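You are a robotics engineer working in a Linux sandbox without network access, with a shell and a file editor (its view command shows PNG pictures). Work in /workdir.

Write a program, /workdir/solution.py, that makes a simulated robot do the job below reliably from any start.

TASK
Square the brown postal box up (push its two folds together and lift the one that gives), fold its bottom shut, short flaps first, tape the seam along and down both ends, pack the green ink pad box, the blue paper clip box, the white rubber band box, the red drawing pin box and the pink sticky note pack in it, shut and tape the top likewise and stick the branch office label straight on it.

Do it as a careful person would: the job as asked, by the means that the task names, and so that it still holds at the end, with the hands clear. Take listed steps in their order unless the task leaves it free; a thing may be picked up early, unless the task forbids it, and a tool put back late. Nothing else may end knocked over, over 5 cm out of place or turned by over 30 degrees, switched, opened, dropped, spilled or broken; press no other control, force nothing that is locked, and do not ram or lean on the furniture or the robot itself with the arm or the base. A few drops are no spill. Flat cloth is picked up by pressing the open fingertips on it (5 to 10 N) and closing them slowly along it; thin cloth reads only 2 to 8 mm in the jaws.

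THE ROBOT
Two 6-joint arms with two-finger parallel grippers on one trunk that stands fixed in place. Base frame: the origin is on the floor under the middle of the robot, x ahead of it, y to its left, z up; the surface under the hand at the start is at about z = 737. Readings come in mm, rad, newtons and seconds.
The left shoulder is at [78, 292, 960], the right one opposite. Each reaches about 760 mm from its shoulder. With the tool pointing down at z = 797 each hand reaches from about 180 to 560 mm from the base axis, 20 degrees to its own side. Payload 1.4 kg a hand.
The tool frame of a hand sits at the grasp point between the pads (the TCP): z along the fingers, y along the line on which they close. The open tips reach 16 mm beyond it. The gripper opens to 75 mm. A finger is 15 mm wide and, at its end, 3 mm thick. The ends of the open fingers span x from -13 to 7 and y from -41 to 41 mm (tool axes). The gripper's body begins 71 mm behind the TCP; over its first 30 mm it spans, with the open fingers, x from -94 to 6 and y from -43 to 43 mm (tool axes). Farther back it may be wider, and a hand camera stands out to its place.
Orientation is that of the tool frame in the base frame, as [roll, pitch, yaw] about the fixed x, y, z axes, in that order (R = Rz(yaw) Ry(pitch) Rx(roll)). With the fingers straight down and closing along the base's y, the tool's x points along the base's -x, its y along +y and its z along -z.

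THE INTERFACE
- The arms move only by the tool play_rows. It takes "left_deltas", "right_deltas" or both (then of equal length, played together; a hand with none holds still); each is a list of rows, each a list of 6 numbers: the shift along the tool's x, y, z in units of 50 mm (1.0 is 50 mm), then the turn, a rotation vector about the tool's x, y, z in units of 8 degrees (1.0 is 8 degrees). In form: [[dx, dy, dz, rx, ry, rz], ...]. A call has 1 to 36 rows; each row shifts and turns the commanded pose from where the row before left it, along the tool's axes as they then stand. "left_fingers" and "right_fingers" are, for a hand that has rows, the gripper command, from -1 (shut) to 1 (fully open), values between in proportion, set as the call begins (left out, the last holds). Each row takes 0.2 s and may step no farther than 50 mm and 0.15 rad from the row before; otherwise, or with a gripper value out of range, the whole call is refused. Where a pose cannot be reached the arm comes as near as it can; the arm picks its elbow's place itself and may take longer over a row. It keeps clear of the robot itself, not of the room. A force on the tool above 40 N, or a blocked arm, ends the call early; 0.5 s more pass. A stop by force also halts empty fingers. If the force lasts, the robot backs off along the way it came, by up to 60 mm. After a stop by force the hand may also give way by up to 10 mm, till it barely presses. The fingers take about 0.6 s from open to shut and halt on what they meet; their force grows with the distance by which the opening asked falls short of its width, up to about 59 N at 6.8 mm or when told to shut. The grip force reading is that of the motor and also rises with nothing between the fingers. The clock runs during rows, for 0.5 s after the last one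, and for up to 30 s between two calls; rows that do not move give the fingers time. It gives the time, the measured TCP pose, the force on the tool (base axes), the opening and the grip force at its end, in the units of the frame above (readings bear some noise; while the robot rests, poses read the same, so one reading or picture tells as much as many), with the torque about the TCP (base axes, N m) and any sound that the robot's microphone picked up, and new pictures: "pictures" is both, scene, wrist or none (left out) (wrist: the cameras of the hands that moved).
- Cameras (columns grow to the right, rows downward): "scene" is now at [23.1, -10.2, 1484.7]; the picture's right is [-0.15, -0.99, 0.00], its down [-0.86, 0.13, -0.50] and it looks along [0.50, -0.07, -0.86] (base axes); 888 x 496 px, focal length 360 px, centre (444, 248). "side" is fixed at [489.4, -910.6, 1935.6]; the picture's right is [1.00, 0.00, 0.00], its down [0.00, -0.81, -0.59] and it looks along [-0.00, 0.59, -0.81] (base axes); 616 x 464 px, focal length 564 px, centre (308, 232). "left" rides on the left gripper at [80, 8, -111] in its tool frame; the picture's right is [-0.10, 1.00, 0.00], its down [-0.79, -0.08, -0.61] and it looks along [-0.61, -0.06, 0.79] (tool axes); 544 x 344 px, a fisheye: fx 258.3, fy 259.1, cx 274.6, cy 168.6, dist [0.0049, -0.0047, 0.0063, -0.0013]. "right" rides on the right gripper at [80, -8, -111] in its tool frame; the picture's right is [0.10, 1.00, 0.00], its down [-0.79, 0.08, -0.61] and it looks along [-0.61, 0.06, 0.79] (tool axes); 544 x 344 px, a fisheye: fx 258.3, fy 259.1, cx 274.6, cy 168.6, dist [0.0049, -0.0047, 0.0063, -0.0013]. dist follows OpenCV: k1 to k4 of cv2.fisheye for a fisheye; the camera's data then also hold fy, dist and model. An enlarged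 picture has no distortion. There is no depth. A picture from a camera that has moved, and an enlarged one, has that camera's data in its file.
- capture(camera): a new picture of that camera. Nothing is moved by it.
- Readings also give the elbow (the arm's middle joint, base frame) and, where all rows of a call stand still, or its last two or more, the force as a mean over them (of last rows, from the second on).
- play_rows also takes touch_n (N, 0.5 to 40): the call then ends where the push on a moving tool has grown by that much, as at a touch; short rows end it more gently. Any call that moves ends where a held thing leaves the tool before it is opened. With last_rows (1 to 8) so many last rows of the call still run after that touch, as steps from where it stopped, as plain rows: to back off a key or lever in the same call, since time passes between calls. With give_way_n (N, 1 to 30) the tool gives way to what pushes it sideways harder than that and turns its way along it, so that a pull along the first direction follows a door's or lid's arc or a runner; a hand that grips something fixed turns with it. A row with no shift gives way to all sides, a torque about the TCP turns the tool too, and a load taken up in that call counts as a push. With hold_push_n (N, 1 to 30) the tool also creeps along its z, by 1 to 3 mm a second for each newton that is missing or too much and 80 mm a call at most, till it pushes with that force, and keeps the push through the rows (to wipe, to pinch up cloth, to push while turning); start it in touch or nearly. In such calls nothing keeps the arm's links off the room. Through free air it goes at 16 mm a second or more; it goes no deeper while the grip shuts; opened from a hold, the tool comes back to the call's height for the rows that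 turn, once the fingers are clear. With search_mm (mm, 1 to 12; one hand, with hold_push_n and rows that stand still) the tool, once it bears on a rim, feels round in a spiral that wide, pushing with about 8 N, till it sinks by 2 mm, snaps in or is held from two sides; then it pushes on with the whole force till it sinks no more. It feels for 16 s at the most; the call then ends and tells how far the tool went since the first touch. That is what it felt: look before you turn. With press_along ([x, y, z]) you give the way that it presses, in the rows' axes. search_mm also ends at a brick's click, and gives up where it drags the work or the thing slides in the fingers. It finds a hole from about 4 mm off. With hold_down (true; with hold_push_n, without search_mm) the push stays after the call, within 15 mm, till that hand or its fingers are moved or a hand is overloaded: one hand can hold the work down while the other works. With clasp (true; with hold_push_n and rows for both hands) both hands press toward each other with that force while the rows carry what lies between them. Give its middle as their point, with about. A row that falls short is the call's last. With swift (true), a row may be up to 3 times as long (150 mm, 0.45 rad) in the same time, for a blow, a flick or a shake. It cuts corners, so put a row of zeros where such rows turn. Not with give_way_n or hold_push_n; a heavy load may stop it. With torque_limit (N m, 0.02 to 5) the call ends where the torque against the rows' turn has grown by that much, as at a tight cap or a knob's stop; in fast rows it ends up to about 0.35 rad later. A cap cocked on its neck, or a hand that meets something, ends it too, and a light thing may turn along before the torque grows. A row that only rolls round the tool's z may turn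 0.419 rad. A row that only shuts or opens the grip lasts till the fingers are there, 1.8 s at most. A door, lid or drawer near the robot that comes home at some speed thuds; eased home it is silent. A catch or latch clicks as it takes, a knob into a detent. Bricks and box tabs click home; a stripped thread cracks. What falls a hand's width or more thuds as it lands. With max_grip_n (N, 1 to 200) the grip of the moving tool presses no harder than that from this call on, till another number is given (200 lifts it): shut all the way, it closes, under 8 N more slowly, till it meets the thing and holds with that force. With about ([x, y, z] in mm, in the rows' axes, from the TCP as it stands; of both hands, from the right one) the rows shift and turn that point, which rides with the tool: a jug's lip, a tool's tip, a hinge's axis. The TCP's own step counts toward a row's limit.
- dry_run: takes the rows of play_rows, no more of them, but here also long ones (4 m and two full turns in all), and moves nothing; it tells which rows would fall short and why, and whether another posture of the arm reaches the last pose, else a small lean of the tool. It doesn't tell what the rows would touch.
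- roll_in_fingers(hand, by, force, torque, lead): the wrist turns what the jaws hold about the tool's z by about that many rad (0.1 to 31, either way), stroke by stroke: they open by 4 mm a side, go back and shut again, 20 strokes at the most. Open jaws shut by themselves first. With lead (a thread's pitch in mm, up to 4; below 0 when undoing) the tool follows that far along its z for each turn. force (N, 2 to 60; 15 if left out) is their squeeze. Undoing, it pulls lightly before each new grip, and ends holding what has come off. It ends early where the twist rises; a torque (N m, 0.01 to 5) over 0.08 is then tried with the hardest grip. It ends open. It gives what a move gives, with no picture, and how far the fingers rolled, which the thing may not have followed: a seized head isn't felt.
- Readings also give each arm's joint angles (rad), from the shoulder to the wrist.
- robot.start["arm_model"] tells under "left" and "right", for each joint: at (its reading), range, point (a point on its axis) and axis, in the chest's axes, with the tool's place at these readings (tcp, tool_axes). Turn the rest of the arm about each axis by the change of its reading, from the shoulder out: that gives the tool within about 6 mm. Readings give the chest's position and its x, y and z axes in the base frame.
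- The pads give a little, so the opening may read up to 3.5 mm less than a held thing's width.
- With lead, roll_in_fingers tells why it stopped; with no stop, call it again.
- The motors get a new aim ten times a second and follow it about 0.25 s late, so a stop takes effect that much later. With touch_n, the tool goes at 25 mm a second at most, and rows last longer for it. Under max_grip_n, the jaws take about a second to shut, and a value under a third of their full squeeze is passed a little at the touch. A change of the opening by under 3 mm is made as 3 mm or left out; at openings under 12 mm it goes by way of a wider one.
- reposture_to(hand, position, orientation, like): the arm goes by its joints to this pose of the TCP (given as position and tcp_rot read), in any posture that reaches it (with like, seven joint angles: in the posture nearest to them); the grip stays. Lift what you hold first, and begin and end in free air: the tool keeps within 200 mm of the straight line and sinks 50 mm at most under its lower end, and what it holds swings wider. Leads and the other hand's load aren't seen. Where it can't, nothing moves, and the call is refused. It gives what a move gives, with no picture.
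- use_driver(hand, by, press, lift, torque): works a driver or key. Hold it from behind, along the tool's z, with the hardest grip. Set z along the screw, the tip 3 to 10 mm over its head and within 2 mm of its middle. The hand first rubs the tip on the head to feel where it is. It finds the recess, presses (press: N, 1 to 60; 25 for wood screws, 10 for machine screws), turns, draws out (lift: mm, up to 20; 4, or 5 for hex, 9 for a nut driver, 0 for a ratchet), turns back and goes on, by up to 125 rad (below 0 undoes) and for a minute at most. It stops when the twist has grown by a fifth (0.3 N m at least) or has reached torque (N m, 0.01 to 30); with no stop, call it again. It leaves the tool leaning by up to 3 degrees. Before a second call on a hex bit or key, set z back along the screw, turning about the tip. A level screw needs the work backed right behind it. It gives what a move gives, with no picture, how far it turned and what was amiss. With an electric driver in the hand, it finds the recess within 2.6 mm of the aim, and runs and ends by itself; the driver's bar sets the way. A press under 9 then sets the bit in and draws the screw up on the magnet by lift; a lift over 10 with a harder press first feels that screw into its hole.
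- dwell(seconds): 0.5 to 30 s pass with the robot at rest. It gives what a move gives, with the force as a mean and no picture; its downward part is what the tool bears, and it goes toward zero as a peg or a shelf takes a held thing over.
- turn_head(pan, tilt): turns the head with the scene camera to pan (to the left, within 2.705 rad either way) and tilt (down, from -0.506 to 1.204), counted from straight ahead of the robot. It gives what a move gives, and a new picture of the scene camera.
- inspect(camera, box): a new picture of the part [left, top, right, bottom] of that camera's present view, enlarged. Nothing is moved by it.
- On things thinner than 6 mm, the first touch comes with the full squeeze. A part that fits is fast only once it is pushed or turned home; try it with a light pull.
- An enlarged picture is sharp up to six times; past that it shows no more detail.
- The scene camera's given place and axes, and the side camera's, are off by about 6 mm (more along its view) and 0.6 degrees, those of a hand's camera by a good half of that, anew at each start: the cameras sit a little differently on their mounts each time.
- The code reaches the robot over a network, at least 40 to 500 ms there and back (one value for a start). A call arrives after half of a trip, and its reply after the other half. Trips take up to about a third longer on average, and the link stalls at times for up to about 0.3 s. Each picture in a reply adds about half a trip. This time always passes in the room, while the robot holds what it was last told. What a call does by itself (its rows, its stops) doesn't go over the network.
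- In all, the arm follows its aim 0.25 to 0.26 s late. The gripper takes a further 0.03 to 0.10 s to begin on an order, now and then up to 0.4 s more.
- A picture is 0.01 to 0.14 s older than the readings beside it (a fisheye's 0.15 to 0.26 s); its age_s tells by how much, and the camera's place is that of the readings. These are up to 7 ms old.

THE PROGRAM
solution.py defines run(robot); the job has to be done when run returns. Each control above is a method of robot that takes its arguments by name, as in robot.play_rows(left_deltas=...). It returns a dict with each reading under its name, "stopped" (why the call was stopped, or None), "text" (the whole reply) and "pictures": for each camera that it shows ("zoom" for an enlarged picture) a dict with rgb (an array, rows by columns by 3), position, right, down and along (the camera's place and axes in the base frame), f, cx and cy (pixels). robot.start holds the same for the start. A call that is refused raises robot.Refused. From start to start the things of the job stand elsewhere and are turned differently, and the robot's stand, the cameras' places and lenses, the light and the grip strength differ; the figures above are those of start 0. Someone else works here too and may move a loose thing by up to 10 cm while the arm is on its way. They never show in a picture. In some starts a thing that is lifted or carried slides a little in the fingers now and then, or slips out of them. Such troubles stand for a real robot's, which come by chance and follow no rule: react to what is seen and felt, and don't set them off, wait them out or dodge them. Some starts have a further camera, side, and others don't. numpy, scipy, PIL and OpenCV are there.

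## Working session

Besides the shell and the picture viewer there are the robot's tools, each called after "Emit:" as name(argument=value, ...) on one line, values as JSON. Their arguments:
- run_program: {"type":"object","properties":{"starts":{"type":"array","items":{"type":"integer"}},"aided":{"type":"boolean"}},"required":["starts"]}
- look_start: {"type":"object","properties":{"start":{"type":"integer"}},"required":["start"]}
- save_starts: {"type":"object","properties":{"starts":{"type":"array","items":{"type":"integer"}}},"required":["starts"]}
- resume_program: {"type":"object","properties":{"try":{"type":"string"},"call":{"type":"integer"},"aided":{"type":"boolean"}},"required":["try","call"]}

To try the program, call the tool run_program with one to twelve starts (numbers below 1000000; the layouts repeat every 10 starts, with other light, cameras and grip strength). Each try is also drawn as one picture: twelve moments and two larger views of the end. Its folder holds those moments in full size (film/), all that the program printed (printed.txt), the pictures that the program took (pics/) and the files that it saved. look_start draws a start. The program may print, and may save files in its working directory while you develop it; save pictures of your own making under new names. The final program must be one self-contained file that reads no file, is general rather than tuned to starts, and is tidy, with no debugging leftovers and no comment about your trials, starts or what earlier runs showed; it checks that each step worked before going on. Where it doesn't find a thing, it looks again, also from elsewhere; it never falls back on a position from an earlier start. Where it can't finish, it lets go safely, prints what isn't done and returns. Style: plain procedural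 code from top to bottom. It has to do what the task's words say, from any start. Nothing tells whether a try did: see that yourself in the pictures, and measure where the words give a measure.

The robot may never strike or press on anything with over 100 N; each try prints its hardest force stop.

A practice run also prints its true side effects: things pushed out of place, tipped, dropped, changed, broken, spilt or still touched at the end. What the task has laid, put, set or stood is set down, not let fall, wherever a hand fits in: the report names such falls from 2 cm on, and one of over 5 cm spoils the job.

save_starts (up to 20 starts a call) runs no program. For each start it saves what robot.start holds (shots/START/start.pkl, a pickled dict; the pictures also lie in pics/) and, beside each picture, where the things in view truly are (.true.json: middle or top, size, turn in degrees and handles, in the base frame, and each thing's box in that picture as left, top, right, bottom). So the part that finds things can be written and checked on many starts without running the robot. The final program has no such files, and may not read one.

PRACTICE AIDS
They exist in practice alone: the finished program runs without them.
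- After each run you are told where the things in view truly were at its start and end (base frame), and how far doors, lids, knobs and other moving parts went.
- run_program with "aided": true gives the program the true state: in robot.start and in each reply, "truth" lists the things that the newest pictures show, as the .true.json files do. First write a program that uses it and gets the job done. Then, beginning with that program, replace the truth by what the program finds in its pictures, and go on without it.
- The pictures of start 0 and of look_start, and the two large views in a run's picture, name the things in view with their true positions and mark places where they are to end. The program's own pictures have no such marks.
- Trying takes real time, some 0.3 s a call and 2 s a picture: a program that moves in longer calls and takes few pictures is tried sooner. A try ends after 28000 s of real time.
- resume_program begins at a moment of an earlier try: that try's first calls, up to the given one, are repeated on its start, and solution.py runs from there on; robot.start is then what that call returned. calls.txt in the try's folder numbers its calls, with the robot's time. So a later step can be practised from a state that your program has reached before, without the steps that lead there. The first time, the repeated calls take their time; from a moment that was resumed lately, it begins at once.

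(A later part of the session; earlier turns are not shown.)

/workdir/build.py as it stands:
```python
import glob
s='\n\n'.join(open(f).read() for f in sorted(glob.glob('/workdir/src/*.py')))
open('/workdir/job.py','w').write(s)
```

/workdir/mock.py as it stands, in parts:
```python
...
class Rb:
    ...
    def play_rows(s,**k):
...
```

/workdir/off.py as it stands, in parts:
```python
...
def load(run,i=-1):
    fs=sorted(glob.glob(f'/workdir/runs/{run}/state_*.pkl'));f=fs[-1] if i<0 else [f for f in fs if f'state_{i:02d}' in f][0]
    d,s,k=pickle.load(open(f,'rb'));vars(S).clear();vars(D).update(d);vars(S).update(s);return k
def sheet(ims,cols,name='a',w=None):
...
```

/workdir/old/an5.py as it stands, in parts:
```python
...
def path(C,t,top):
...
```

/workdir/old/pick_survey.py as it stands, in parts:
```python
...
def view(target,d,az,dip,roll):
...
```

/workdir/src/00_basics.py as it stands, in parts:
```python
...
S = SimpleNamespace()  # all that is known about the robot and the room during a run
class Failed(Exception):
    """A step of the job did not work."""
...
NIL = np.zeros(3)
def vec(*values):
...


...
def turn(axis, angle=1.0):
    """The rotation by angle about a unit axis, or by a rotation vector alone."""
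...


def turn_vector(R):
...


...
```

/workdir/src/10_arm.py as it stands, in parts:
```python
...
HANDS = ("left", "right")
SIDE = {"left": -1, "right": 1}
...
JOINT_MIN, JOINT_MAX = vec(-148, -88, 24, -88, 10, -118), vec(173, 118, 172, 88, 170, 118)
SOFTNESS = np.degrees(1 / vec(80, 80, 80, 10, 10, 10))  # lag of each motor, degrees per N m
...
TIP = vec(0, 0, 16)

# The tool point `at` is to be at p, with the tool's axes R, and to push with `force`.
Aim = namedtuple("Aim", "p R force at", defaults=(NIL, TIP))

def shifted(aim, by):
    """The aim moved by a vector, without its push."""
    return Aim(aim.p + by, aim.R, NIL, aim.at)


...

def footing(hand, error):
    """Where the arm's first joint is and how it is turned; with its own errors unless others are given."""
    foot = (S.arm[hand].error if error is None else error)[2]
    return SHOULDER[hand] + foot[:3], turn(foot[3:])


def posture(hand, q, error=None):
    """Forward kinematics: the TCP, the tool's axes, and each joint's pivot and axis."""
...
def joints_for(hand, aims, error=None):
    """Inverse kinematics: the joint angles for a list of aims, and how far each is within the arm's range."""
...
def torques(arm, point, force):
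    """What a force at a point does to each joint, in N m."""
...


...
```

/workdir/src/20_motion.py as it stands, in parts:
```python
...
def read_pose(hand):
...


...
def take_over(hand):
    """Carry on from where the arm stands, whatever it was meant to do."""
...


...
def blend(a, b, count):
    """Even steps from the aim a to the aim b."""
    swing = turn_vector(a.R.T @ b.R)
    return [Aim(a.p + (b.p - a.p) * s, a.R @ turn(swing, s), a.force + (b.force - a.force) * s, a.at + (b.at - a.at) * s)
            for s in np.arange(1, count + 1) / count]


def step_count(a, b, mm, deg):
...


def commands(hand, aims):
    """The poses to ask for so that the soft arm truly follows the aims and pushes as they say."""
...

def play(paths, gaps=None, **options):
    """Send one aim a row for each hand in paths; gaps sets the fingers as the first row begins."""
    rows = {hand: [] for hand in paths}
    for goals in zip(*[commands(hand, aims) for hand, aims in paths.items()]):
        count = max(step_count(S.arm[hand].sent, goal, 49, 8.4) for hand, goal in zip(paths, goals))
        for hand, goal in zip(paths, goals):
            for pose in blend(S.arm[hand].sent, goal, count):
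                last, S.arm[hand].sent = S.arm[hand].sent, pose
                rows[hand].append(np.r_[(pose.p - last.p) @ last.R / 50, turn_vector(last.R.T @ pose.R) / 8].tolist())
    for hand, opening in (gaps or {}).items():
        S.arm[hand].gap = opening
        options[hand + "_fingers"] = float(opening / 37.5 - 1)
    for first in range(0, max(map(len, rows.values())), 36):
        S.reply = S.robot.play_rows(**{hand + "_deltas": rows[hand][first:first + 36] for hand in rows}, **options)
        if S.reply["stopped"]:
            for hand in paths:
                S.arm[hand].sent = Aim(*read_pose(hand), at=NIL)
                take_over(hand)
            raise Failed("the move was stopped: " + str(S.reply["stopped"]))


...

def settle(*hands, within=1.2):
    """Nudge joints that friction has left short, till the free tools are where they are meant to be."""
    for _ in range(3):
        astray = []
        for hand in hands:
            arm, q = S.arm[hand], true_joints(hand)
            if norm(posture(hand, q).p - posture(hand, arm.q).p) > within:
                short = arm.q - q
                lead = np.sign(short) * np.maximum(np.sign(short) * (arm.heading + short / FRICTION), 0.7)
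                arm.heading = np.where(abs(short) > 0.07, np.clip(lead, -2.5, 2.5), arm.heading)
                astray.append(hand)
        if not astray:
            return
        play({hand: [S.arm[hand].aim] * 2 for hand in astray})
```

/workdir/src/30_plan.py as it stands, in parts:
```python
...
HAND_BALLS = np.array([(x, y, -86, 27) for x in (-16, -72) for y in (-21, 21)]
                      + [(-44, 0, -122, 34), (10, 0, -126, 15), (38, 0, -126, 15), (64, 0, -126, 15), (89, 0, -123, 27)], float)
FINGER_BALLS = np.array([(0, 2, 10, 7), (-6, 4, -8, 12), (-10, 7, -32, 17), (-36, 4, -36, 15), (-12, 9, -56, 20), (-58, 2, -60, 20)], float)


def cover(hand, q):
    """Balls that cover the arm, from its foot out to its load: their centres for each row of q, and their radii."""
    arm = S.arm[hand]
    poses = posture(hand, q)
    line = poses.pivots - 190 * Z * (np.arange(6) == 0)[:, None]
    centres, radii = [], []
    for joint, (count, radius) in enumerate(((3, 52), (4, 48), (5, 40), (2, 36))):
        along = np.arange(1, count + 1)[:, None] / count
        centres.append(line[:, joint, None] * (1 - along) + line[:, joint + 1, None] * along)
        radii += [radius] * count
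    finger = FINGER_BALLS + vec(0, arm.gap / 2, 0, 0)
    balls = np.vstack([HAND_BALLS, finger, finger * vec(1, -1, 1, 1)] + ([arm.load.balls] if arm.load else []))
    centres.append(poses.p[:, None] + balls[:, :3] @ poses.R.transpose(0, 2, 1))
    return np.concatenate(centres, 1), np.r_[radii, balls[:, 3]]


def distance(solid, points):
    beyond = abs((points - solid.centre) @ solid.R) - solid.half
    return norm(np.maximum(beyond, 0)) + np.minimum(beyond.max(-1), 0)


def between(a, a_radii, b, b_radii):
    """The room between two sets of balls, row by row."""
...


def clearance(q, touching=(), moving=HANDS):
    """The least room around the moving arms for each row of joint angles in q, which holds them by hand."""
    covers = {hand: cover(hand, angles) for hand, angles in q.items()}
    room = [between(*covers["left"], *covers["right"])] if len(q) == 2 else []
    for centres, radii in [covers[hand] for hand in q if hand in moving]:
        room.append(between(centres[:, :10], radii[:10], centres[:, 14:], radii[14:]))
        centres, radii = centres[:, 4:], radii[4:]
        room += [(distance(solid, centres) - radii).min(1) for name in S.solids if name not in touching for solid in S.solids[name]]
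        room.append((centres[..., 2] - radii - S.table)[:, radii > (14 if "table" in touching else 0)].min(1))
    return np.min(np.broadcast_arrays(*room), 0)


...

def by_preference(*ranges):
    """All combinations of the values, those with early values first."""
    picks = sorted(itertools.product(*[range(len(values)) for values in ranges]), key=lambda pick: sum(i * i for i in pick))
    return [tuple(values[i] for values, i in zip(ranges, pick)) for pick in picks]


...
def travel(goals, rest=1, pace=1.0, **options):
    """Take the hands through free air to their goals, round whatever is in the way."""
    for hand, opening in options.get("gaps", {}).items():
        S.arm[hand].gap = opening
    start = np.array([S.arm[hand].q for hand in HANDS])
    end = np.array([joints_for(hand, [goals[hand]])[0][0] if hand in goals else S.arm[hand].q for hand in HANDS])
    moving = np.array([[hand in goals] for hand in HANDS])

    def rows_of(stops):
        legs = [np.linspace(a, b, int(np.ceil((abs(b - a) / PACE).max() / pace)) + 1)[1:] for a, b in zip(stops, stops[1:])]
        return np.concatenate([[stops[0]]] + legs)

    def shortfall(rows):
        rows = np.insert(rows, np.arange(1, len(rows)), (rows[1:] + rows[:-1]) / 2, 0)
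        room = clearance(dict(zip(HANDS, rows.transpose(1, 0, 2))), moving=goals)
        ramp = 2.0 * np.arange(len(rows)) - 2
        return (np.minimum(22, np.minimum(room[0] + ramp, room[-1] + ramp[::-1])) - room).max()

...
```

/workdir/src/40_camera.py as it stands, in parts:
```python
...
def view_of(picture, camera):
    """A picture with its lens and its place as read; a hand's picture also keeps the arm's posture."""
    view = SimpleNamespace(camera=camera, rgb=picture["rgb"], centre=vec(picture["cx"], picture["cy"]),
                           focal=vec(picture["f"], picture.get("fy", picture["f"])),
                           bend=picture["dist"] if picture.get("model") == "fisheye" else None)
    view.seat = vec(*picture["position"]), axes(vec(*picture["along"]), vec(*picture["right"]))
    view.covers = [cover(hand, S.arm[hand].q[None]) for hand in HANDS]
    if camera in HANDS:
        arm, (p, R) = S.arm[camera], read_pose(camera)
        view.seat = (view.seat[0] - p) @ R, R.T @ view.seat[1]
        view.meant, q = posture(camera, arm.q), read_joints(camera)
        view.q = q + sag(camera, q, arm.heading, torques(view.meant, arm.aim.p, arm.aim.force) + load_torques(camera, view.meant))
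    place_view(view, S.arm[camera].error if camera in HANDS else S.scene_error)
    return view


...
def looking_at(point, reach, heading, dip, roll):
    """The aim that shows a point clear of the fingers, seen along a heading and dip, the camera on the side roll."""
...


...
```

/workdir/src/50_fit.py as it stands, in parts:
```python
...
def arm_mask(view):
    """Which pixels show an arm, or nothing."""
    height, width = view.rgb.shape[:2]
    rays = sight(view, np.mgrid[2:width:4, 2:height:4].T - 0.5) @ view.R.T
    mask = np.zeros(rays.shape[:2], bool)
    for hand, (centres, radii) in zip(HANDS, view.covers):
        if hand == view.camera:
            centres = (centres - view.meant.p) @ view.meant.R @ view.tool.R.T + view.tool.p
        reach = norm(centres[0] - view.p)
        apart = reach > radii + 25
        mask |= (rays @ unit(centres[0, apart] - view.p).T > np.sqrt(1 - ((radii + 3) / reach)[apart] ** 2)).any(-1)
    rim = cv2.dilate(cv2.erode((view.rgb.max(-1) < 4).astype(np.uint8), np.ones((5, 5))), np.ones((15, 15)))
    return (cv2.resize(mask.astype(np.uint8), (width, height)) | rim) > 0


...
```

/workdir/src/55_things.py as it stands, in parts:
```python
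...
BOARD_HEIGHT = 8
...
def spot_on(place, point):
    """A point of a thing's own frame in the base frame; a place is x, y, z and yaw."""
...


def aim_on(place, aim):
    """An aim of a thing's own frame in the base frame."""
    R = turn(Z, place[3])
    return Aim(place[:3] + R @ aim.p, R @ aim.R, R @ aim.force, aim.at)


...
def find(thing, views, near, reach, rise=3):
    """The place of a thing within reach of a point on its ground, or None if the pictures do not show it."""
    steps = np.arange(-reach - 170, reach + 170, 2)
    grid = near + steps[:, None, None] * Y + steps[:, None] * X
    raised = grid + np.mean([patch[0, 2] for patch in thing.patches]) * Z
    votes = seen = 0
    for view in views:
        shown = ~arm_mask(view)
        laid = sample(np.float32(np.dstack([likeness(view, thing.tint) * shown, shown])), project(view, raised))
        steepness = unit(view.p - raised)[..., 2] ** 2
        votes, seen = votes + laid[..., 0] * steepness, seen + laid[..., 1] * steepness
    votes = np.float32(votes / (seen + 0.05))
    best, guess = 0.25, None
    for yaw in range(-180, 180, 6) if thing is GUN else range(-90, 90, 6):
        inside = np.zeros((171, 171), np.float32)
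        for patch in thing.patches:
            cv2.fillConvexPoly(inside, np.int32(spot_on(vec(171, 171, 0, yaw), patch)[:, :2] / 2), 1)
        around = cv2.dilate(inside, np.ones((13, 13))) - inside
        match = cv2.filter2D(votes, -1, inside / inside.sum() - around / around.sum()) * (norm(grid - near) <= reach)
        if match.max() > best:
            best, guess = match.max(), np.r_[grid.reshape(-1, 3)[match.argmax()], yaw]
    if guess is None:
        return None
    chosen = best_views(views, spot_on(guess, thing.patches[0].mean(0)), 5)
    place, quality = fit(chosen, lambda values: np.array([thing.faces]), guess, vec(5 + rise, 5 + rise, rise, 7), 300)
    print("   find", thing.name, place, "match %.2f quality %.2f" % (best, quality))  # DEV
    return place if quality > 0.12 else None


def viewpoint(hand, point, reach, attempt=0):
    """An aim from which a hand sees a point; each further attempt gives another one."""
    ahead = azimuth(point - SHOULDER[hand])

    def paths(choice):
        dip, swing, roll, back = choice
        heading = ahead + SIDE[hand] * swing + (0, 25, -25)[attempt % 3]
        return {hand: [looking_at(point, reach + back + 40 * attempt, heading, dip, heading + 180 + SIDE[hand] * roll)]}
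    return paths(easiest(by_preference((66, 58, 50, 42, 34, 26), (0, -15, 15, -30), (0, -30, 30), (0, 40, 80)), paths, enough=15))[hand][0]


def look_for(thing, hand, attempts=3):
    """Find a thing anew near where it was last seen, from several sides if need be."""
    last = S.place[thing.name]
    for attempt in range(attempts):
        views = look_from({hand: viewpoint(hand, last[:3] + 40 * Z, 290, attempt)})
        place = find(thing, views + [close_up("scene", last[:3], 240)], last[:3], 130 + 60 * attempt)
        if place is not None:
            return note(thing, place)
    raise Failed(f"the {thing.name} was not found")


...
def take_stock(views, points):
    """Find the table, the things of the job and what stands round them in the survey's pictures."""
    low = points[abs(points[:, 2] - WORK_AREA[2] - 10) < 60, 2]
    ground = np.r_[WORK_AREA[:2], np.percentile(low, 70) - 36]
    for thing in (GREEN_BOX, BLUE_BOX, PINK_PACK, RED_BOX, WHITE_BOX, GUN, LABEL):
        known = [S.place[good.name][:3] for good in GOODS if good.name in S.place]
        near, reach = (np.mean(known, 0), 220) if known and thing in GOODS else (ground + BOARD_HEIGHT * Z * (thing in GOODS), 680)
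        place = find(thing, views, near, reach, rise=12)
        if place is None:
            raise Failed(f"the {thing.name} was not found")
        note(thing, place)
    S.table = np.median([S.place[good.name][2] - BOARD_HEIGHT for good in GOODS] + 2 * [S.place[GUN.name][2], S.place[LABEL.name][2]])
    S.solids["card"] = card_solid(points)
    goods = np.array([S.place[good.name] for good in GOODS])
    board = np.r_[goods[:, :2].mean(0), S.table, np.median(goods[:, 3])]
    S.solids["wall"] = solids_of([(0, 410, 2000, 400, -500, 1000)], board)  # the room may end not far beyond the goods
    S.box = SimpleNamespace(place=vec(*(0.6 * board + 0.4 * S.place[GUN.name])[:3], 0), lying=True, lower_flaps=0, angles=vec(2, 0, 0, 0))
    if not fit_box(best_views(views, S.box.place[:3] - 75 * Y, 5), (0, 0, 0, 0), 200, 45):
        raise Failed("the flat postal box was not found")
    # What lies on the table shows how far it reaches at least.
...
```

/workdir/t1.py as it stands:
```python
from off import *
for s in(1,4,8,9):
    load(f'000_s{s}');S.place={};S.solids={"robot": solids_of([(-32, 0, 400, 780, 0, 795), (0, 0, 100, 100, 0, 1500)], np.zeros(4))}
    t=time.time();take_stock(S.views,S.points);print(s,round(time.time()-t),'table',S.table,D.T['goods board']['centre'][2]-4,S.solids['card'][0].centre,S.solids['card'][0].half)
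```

```bash
cd /workdir && python3 - <<'E'
import re
def sub(f,a,b,n=1):
    s=open(f).read();assert s.count(a)>=1,(f,a);open(f,'w').write(s.replace(a,b) if n==0 else s.replace(a,b,n))
f='src/00_basics.py'
open(f,'a').write('''

def pointing(heading, dip, roll=0):
    """A tool's axes with the fingers along a heading and dip; the camera is underneath, or rolled toward the left."""
    return turn(Z, heading) @ turn(Y, 90 + dip) @ turn(Z, roll)
''')
f='src/10_arm.py'
sub(f,'''# The tool point `at` is to be at p, with the tool's axes R, and to push with `force`.
Aim = namedtuple("Aim", "p R force at", defaults=(NIL, TIP))''','''# The tool point `at` is to be at p, with the tool's axes R, and to push with `force`; the fingers go to `gap` on the way.
Aim = namedtuple("Aim", "p R force at gap", defaults=(NIL, TIP, None))''')
sub(f,"return Aim(aim.p + by, aim.R, NIL, aim.at)","return aim._replace(p=aim.p + by, force=NIL)")
sub(f,'''def footing(''','''def opened(aim, gap):
    return aim._replace(gap=gap)


def footing(''')
f='src/20_motion.py'
sub(f,"a.at + (b.at - a.at) * s)\n","a.at + (b.at - a.at) * s, b.gap)\n")
s=open(f).read();i=s.index('def play(');j=s.index('def settle(')
s=s[:i]+'''def play(paths, **options):
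    """Send one aim a row for each hand in paths; the fingers are set as the first row begins."""
    rows = {hand: [] for hand in paths}
    for goals in zip(*[commands(hand, aims) for hand, aims in paths.items()]):
        count = max(step_count(S.arm[hand].sent, goal, 49, 8.4) for hand, goal in zip(paths, goals))
        for hand, goal in zip(paths, goals):
            for pose in blend(S.arm[hand].sent, goal, count):
                last, S.arm[hand].sent = S.arm[hand].sent, pose
                rows[hand].append(np.r_[(pose.p - last.p) @ last.R / 50, turn_vector(last.R.T @ pose.R) / 8].tolist())
    for hand, aims in paths.items():
        if aims[-1].gap is not None:
            S.arm[hand].gap = aims[-1].gap
            options[hand + "_fingers"] = float(aims[-1].gap / 37.5 - 1)
    for first in range(0, max(map(len, rows.values())), 36):
        S.reply = S.robot.play_rows(**{hand + "_deltas": rows[hand][first:first + 36] for hand in rows}, **options)
        if S.reply["stopped"]:
            for hand in paths:
                S.arm[hand].sent = Aim(*read_pose(hand), at=NIL)
                take_over(hand)
            raise Failed("the move was stopped: " + str(S.reply["stopped"]))


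def move(paths, mm=25, deg=6, rest=1, **options):
    """Go straight through lists of aims, one for each hand; the hands pass their n-th aims together."""
    last, calls = {hand: S.arm[hand].aim for hand in paths}, []
    for index in range(max(map(len, paths.values()))):
        goals = {hand: aims[min(index, len(aims) - 1)] for hand, aims in paths.items()}
        count = max(step_count(last[hand], goals[hand], mm, deg) for hand in paths)
        if not calls or any(goals[hand].gap != last[hand].gap for hand in paths):
            calls.append({hand: [] for hand in paths})
        for hand in paths:
            calls[-1][hand] += blend(last[hand], goals[hand], count)
        last = goals
    for call in calls:
        play({hand: aims + aims[-1:] * rest for hand, aims in call.items()}, **options)


def fingers(hand, opening, rows=3, **options):
    play({hand: [opened(S.arm[hand].aim, opening)] * rows}, **options)


'''+s[j:]
open(f,'w').write(s)

f='src/30_plan.py'
s=open(f).read()
i=s.index('def cover(');j=s.index('def distance(')
s=s[:i]+'''def cover(hand, q, gaps=None, load=None):
    """Balls that cover the arm, from its foot out to its load: their centres for each row of q, and their radii."""
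    poses, load = posture(hand, q), load or S.arm[hand].load
    line = poses.pivots - 190 * Z * (np.arange(6) == 0)[:, None]
    centres, radii = [], []
    for joint, (count, radius) in enumerate(((3, 52), (4, 48), (5, 40), (2, 36))):
        along = np.arange(1, count + 1)[:, None] / count
        centres.append(line[:, joint, None] * (1 - along) + line[:, joint + 1, None] * along)
        radii += [radius] * count
    half_gaps = np.array([S.arm[hand].gap if gap is None else gap for gap in gaps or [None]])[:, None, None] / 2
    for balls, side in [(HAND_BALLS, 0), (FINGER_BALLS, 1), (FINGER_BALLS, -1)] + ([(load.balls, 0)] if load else []):
        centres.append(poses.p[:, None] + (balls[:, :3] + side * half_gaps * Y) @ poses.R.transpose(0, 2, 1))
        radii += list(balls[:, 3])
    return np.concatenate(centres, 1), np.array(radii)


'''+s[j:]
i=s.index('def clearance(');j=s.index('def by_preference(')
s=s[:i]+'''def clearance(covers, touching=(), moving=HANDS):
    """The least room around the moving arms for each row of their covers."""
    room = [between(*covers["left"], *covers["right"])] if len(covers) == 2 else []
    for centres, radii in [covers[hand] for hand in covers if hand in moving]:
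        room.append(between(centres[:, :10], radii[:10], centres[:, 14:], radii[14:]))
        centres, radii = centres[:, 4:], radii[4:]
        room += [(distance(solid, centres) - radii).min(1) for name in S.solids if name not in touching for solid in S.solids[name]]
        room.append((centres[..., 2] - radii - S.table)[:, radii > (14 if "table" in touching else 0)].min(1))
    return np.min(np.broadcast_arrays(*room), 0)


# Lists of aims by hand, and how easily the arms follow them: the least of their spare range (degrees) and room (mm).
Plan = namedtuple("Plan", "ease paths choice", defaults=(None,))


def rate(paths, touching=(), choice=None, load=None):
    """The plan for these paths; load is what the right hand will carry by then."""
    covers, spare = {}, np.inf
    for hand, aims in paths.items():
        q, margin = joints_for(hand, aims)
        if margin.min() < -15:
            return Plan(margin.min(), paths, choice)
        asked = q + SOFTNESS * torques(posture(hand, q), np.array([aim.p for aim in aims]), np.array([aim.force for aim in aims]))
        spare = min(spare, margin.min(), (asked - JOINT_MIN).min() + 4, (JOINT_MAX - asked).min() + 4)
        covers[hand] = cover(hand, q, [aim.gap for aim in aims], load if hand == "right" else None)
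    return Plan(min(spare, clearance(covers, touching).min()), paths, choice)


def easiest(plans, enough=10):
    """The first of the plans that is easy enough, else the easiest one."""
    best = Plan(-np.inf, {})
    for plan in plans:
        best = plan if plan.ease > best.ease else best
        if best.ease >= enough:
            break
    return best


def both(plan_for):
    """One plan out of those for either hand."""
    left, right = map(plan_for, HANDS)
    return Plan(min(left.ease, right.ease), {**left.paths, **right.paths}, right.choice)


def feasible(plan):
    print("   ease %.0f" % plan.ease, plan.choice) if plan.ease < 6 or plan.choice is not None else None  # DEV
    if plan.ease < -4:
        raise Failed("the arms have no room or reach for the next move")
    return plan


def part(paths, first, end=None):
    return {hand: aims[first:end] for hand, aims in paths.items()}


def starts(paths):
    return {hand: aims[0] for hand, aims in paths.items()}


'''+s[j:]
s=s.replace('''    for hand, opening in options.get("gaps", {}).items():
        S.arm[hand].gap = opening
''','')
s=s.replace("room = clearance(dict(zip(HANDS, rows.transpose(1, 0, 2))), moving=goals)","room = clearance({hand: cover(hand, rows[:, i], [goals.get(hand, S.arm[hand].aim).gap]) for i, hand in enumerate(HANDS)}, moving=goals)")
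s=s.replace("[(0, 2, 10, 7), (-6, 4, -8, 12), (-10, 7, -32, 17), (-36, 4, -36, 15), (-12, 9, -56, 20), (-58, 2, -60, 20)]","[(0, 0, 10, 8), (-6, 0, -8, 13), (-10, 0, -32, 19), (-36, 0, -36, 17), (-12, 0, -56, 22), (-58, 0, -60, 21)]")
open(f,'w').write(s)

f='src/50_fit.py'
sub(f,'''    height, width = view.rgb.shape[:2]
    rays =''','''    if view.mask is not None:
        return view.mask
    height, width = view.rgb.shape[:2]
    rays =''')
sub(f,"    return (cv2.resize(mask.astype(np.uint8), (width, height)) | rim) > 0","    view.mask = (cv2.resize(mask.astype(np.uint8), (width, height)) | rim) > 0\n    return view.mask")
sub('src/40_camera.py','view = SimpleNamespace(camera=camera, rgb=picture["rgb"], ','view = SimpleNamespace(camera=camera, rgb=picture["rgb"], mask=None, ')
f='src/55_things.py'
sub(f,"return Aim(place[:3] + R @ aim.p, R @ aim.R, R @ aim.force, aim.at)","return aim._replace(p=place[:3] + R @ aim.p, R=R @ aim.R, force=R @ aim.force)")
sub(f,"    steps = np.arange(-reach - 170, reach + 170, 2)\n","    cell = max(2, reach // 170)\n    steps = np.arange(-reach - 170, reach + 170, cell)\n")
sub(f,'''        inside = np.zeros((171, 171), np.float32)
        for patch in thing.patches:
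            cv2.fillConvexPoly(inside, np.int32(spot_on(vec(171, 171, 0, yaw), patch)[:, :2] / 2), 1)
        around = cv2.dilate(inside, np.ones((13, 13))) - inside''','''        inside = np.zeros((170 // cell * 2 + 1,) * 2, np.float32)
        for patch in thing.patches:
            cv2.fillConvexPoly(inside, np.int32((patch @ turn(Z, -yaw))[:, :2] / cell + len(inside) / 2), 1)
        around = cv2.dilate(inside, np.ones((12 // cell * 2 + 1,) * 2)) - inside''')
sub(f,"np.percentile(low, 70) - 36]","np.percentile(low, 7) - BOARD_HEIGHT]")
s=open(f).read();i=s.index('    def paths(choice):');j=s.index('def look_for(')
s=s[:i]+'''    def plan(dip, swing, roll, back):
        heading = ahead + SIDE[hand] * swing + (0, 25, -25)[attempt % 3]
        return rate({hand: [looking_at(point, reach + back + 40 * attempt, heading, dip, heading + 180 + SIDE[hand] * roll)]})
    return feasible(easiest(itertools.starmap(plan, VIEWPOINTS), enough=15)).paths[hand][0]


'''+s[j:]
s=s.replace('def viewpoint(','VIEWPOINTS = by_preference((66, 58, 50, 42, 34, 26), (0, -15, 15, -30), (0, -30, 30), (0, 40, 80))\n\n\ndef viewpoint(')
open(f,'w').write(s)
sub('off.py',"vars(S).update(s);return k","vars(S).update(s);[vars(v).setdefault('mask',None) for v in vars(S).get('views',[])];return k")
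E
cat > sub.py <<'E'
def sub(f,a,b,n=1):
    f='/workdir/src/'+f if f[0].isdigit() else f
    import glob;f=glob.glob(f+'*')[0] if not f.endswith('.py') else f
    s=open(f).read();assert s.count(a)>=1,(f,a);open(f,'w').write(s.replace(a,b) if n==0 else s.replace(a,b,n))
def redo(f,name,text):
    """replace the top-level function `name`"""
    import glob,re;f=glob.glob('/workdir/src/'+f+'*')[0];s=open(f).read();i=s.index('def '+name+'(') if not s.count('\ndef '+name+'(') else s.index('\ndef '+name+'(')+1
    m=re.search(r'\n\n\n',s[i:]);j=i+m.start() if m else len(s)-1
    open(f,'w').write(s[:i]+text.strip('\n')+s[j:] if text.strip() else s[:i]+s[j+3:])
E
python3 build.py && python3 t1.py; tail -c 900 runs/038_start4/calls.txt; python3 - <<'E'
import sys;sys.path.insert(0,'/workdir')
from off import *
load('000_s4');print(S.reply['text'][:1200]);print(list(S.reply))
E
```

```text
   find green ink pad box [450.1 480.5 750.2   3.7] match 0.59 quality 0.43
   find blue paper clip box [339.7 470.8 753.    2.6] match 0.66 quality 0.42
   find pink sticky note pack [429.7 386.9 751.3   4.4] match 0.72 quality 0.31
   find red drawing pin box [341.3 379.8 753.9   2.9] match 0.55 quality 0.36
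   find white rubber band box [523.8 392.7 752.    4.1] match 0.78 quality 0.36
   find tape gun [ 571.7 -170.3  742.9   13.1] match 0.62 quality 0.32
   find branch office label [ 597.2 -332.6  745.8   15.7] match 0.82 quality 0.53
   box [529.1 186.8 745.7  24.6   2.    0.    0.    0. ] moved [50.3  1.7  1.7 24.6] quality 0.26
1 21 table 743.9667096196508 744.0 [876.1 248.1 849.5] [185.5 233.1  68.5]
   find green ink pad box [465.6 531.9 733.4  13.8] match 0.62 quality 0.41
   find blue paper clip box [357.9 503.2 737.6  12.5] match 0.66 quality 0.41
   find pink sticky note pack [460.7 436.7 735.6  15.2] match 0.66 quality 0.29
   find red drawing pin box [374.2 413.  737.7  13.4] match 0.58 quality 0.34
   find white rubber band box [552.4 457.8 735.5  13.6] match 0.79 quality 0.32
   find tape gun [ 599.3 -108.6  727.1   15.1] match 0.55 quality 0.29
   find branch office label [ 685.3 -253.9  728.5    7.4] match 0.76 quality 0.58
   box [539.3 242.5 730.1   9.3   2.    0.    0.    0. ] moved [34.3  4.8  2.5  9.3] quality 0.26
4 22 table 727.6149051208059 730.0 [910.3 267.7 832.8] [182.8 235.   68.8]
   find green ink pad box [529.7 269.6 739.5 -10.1] match 0.61 quality 0.41
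   find blue paper clip box [421.1 289.6 740.6  -9.9] match 0.75 quality 0.45
   find pink sticky note pack [487.7 185.3 739.8  -9.9] match 0.72 quality 0.34
   find red drawing pin box [400.8 201.1 740.6 -10.8] match 0.52 quality 0.33
   find white rubber band box [580.2 168.  739.3 -10.7] match 0.85 quality 0.37
   find tape gun [ 381.7 -358.1  734.1   -9.9] match 0.51 quality 0.30
   find branch office label [ 319.7 -496.4  735.3   -8.4] match 0.74 quality 0.58
   box [484.8 -19.7 735.4 -20.7   2.    0.    0.    0. ] moved [ 41.8 -10.1   2.8 -20.7] quality 0.22
8 22 table 732.628701099771 734.0 [855.5  15.2 839.9] [183.9 233.1  68.8]
   find green ink pad box [569.2 257.2 739.4 -10.1] match 0.67 quality 0.39
   find blue paper clip box [459.5 276.6 742.9 -10.9] match 0.77 quality 0.45
   find pink sticky note pack [527.2 172.7 741.3 -10. ] match 0.71 quality 0.32
   find red drawing pin box [438.9 188.  742.7 -10.2] match 0.58 quality 0.35
   find white rubber band box [619.1 155.9 741.9 -10. ] match 0.78 quality 0.33
   find tape gun [ 449.3 -393.4  735.5   -4.9] match 0.54 quality 0.31
   find branch office label [ 450.3 -572.4  737.1    9.4] match 0.77 quality 0.49
   box [489.1 -47.6 737.7  -4.    2.    0.    0.    0. ] moved [ -4.3 -16.2   2.9  -4. ] quality 0.24
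9 19 table 734.8799026768381 739.0 [869.5 -54.1 839.7] [181.7 234.5  69. ]
1 5.0 s play_rows
2 8.8 s play_rows
3 12.9 s play_rows
4 16.7 s play_rows
5 19.6 s play_rows
6 23.7 s play_rows
7 23.9 s inspect
8 24.1 s inspect
9 28.2 s play_rows
10 33.7 s play_rows
11 36.9 s play_rows
12 41.2 s play_rows
13 43.9 s play_rows
14 49.0 s play_rows
time_s: 49.0
left_position: [403.0, 286.0, 986.4]
left_tcp_rot: [3.098, 0.155, 2.522]
left_force: [-1.0, -0.4, -2.0]
left_mean force: [0.11, -0.54, -1.48]
left_moment: [0.01, -0.04, -0.04]
left_finger_gap: 75.0
left_grip_force: 0.1
left_joint angles: [0.086, 0.272, 0.0, 1.473, 1.239, 1.531, -0.527]
left_elbow: [150.9, 291.9, 1214.0]
right_position: [402.3, -287.6, 984.6]
right_tcp_rot: [-3.096, 0.15, -2.527]
right_force: [-0.5, 0.2, -2.4]
right_mean force: [0.11, 0.27, -1.46]
right_moment: [-0.04, -0.03, 0.03]
right_finger_gap: 75.0
right_grip_force: 0.1
right_joint angles: [0.084, 0.272, 0.0, 1.482, 1.234, 1.534, -0.525]
right_elbow: [151.0, -291.9, 1213.9]
left joints allow a turn about the tool's z of: [1.571, -2.618]
right joints allow a turn about the tool's z of: [2.618, -1.571]
chest position: [-0.0, -0.1, 960.1]
chest axes: [[1.0, 0.0, 0.0], [0.0, 1.0, 0.0], [0.0, 0.0, 1.0]]
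['stopped', 'text', 'time_s', 'left_position', 'left_tcp_rot', 'left_force', 'left_mean force', 'left_moment', 'left_finger_gap', 'left_grip_force', 'left_joint angles', 'left_elbow', 'right_position', 'right_tcp_rot', 'right_force', 'right_mean force', 'right_moment', 'right_finger_gap', 'right_grip_force', 'right_joint angles', 'right_elbow', "left joints allow a turn about the tool's z of", "right joints allow a turn about the tool's z of", 'chest position', 'chest axes', 'truth', 'pictures']
```

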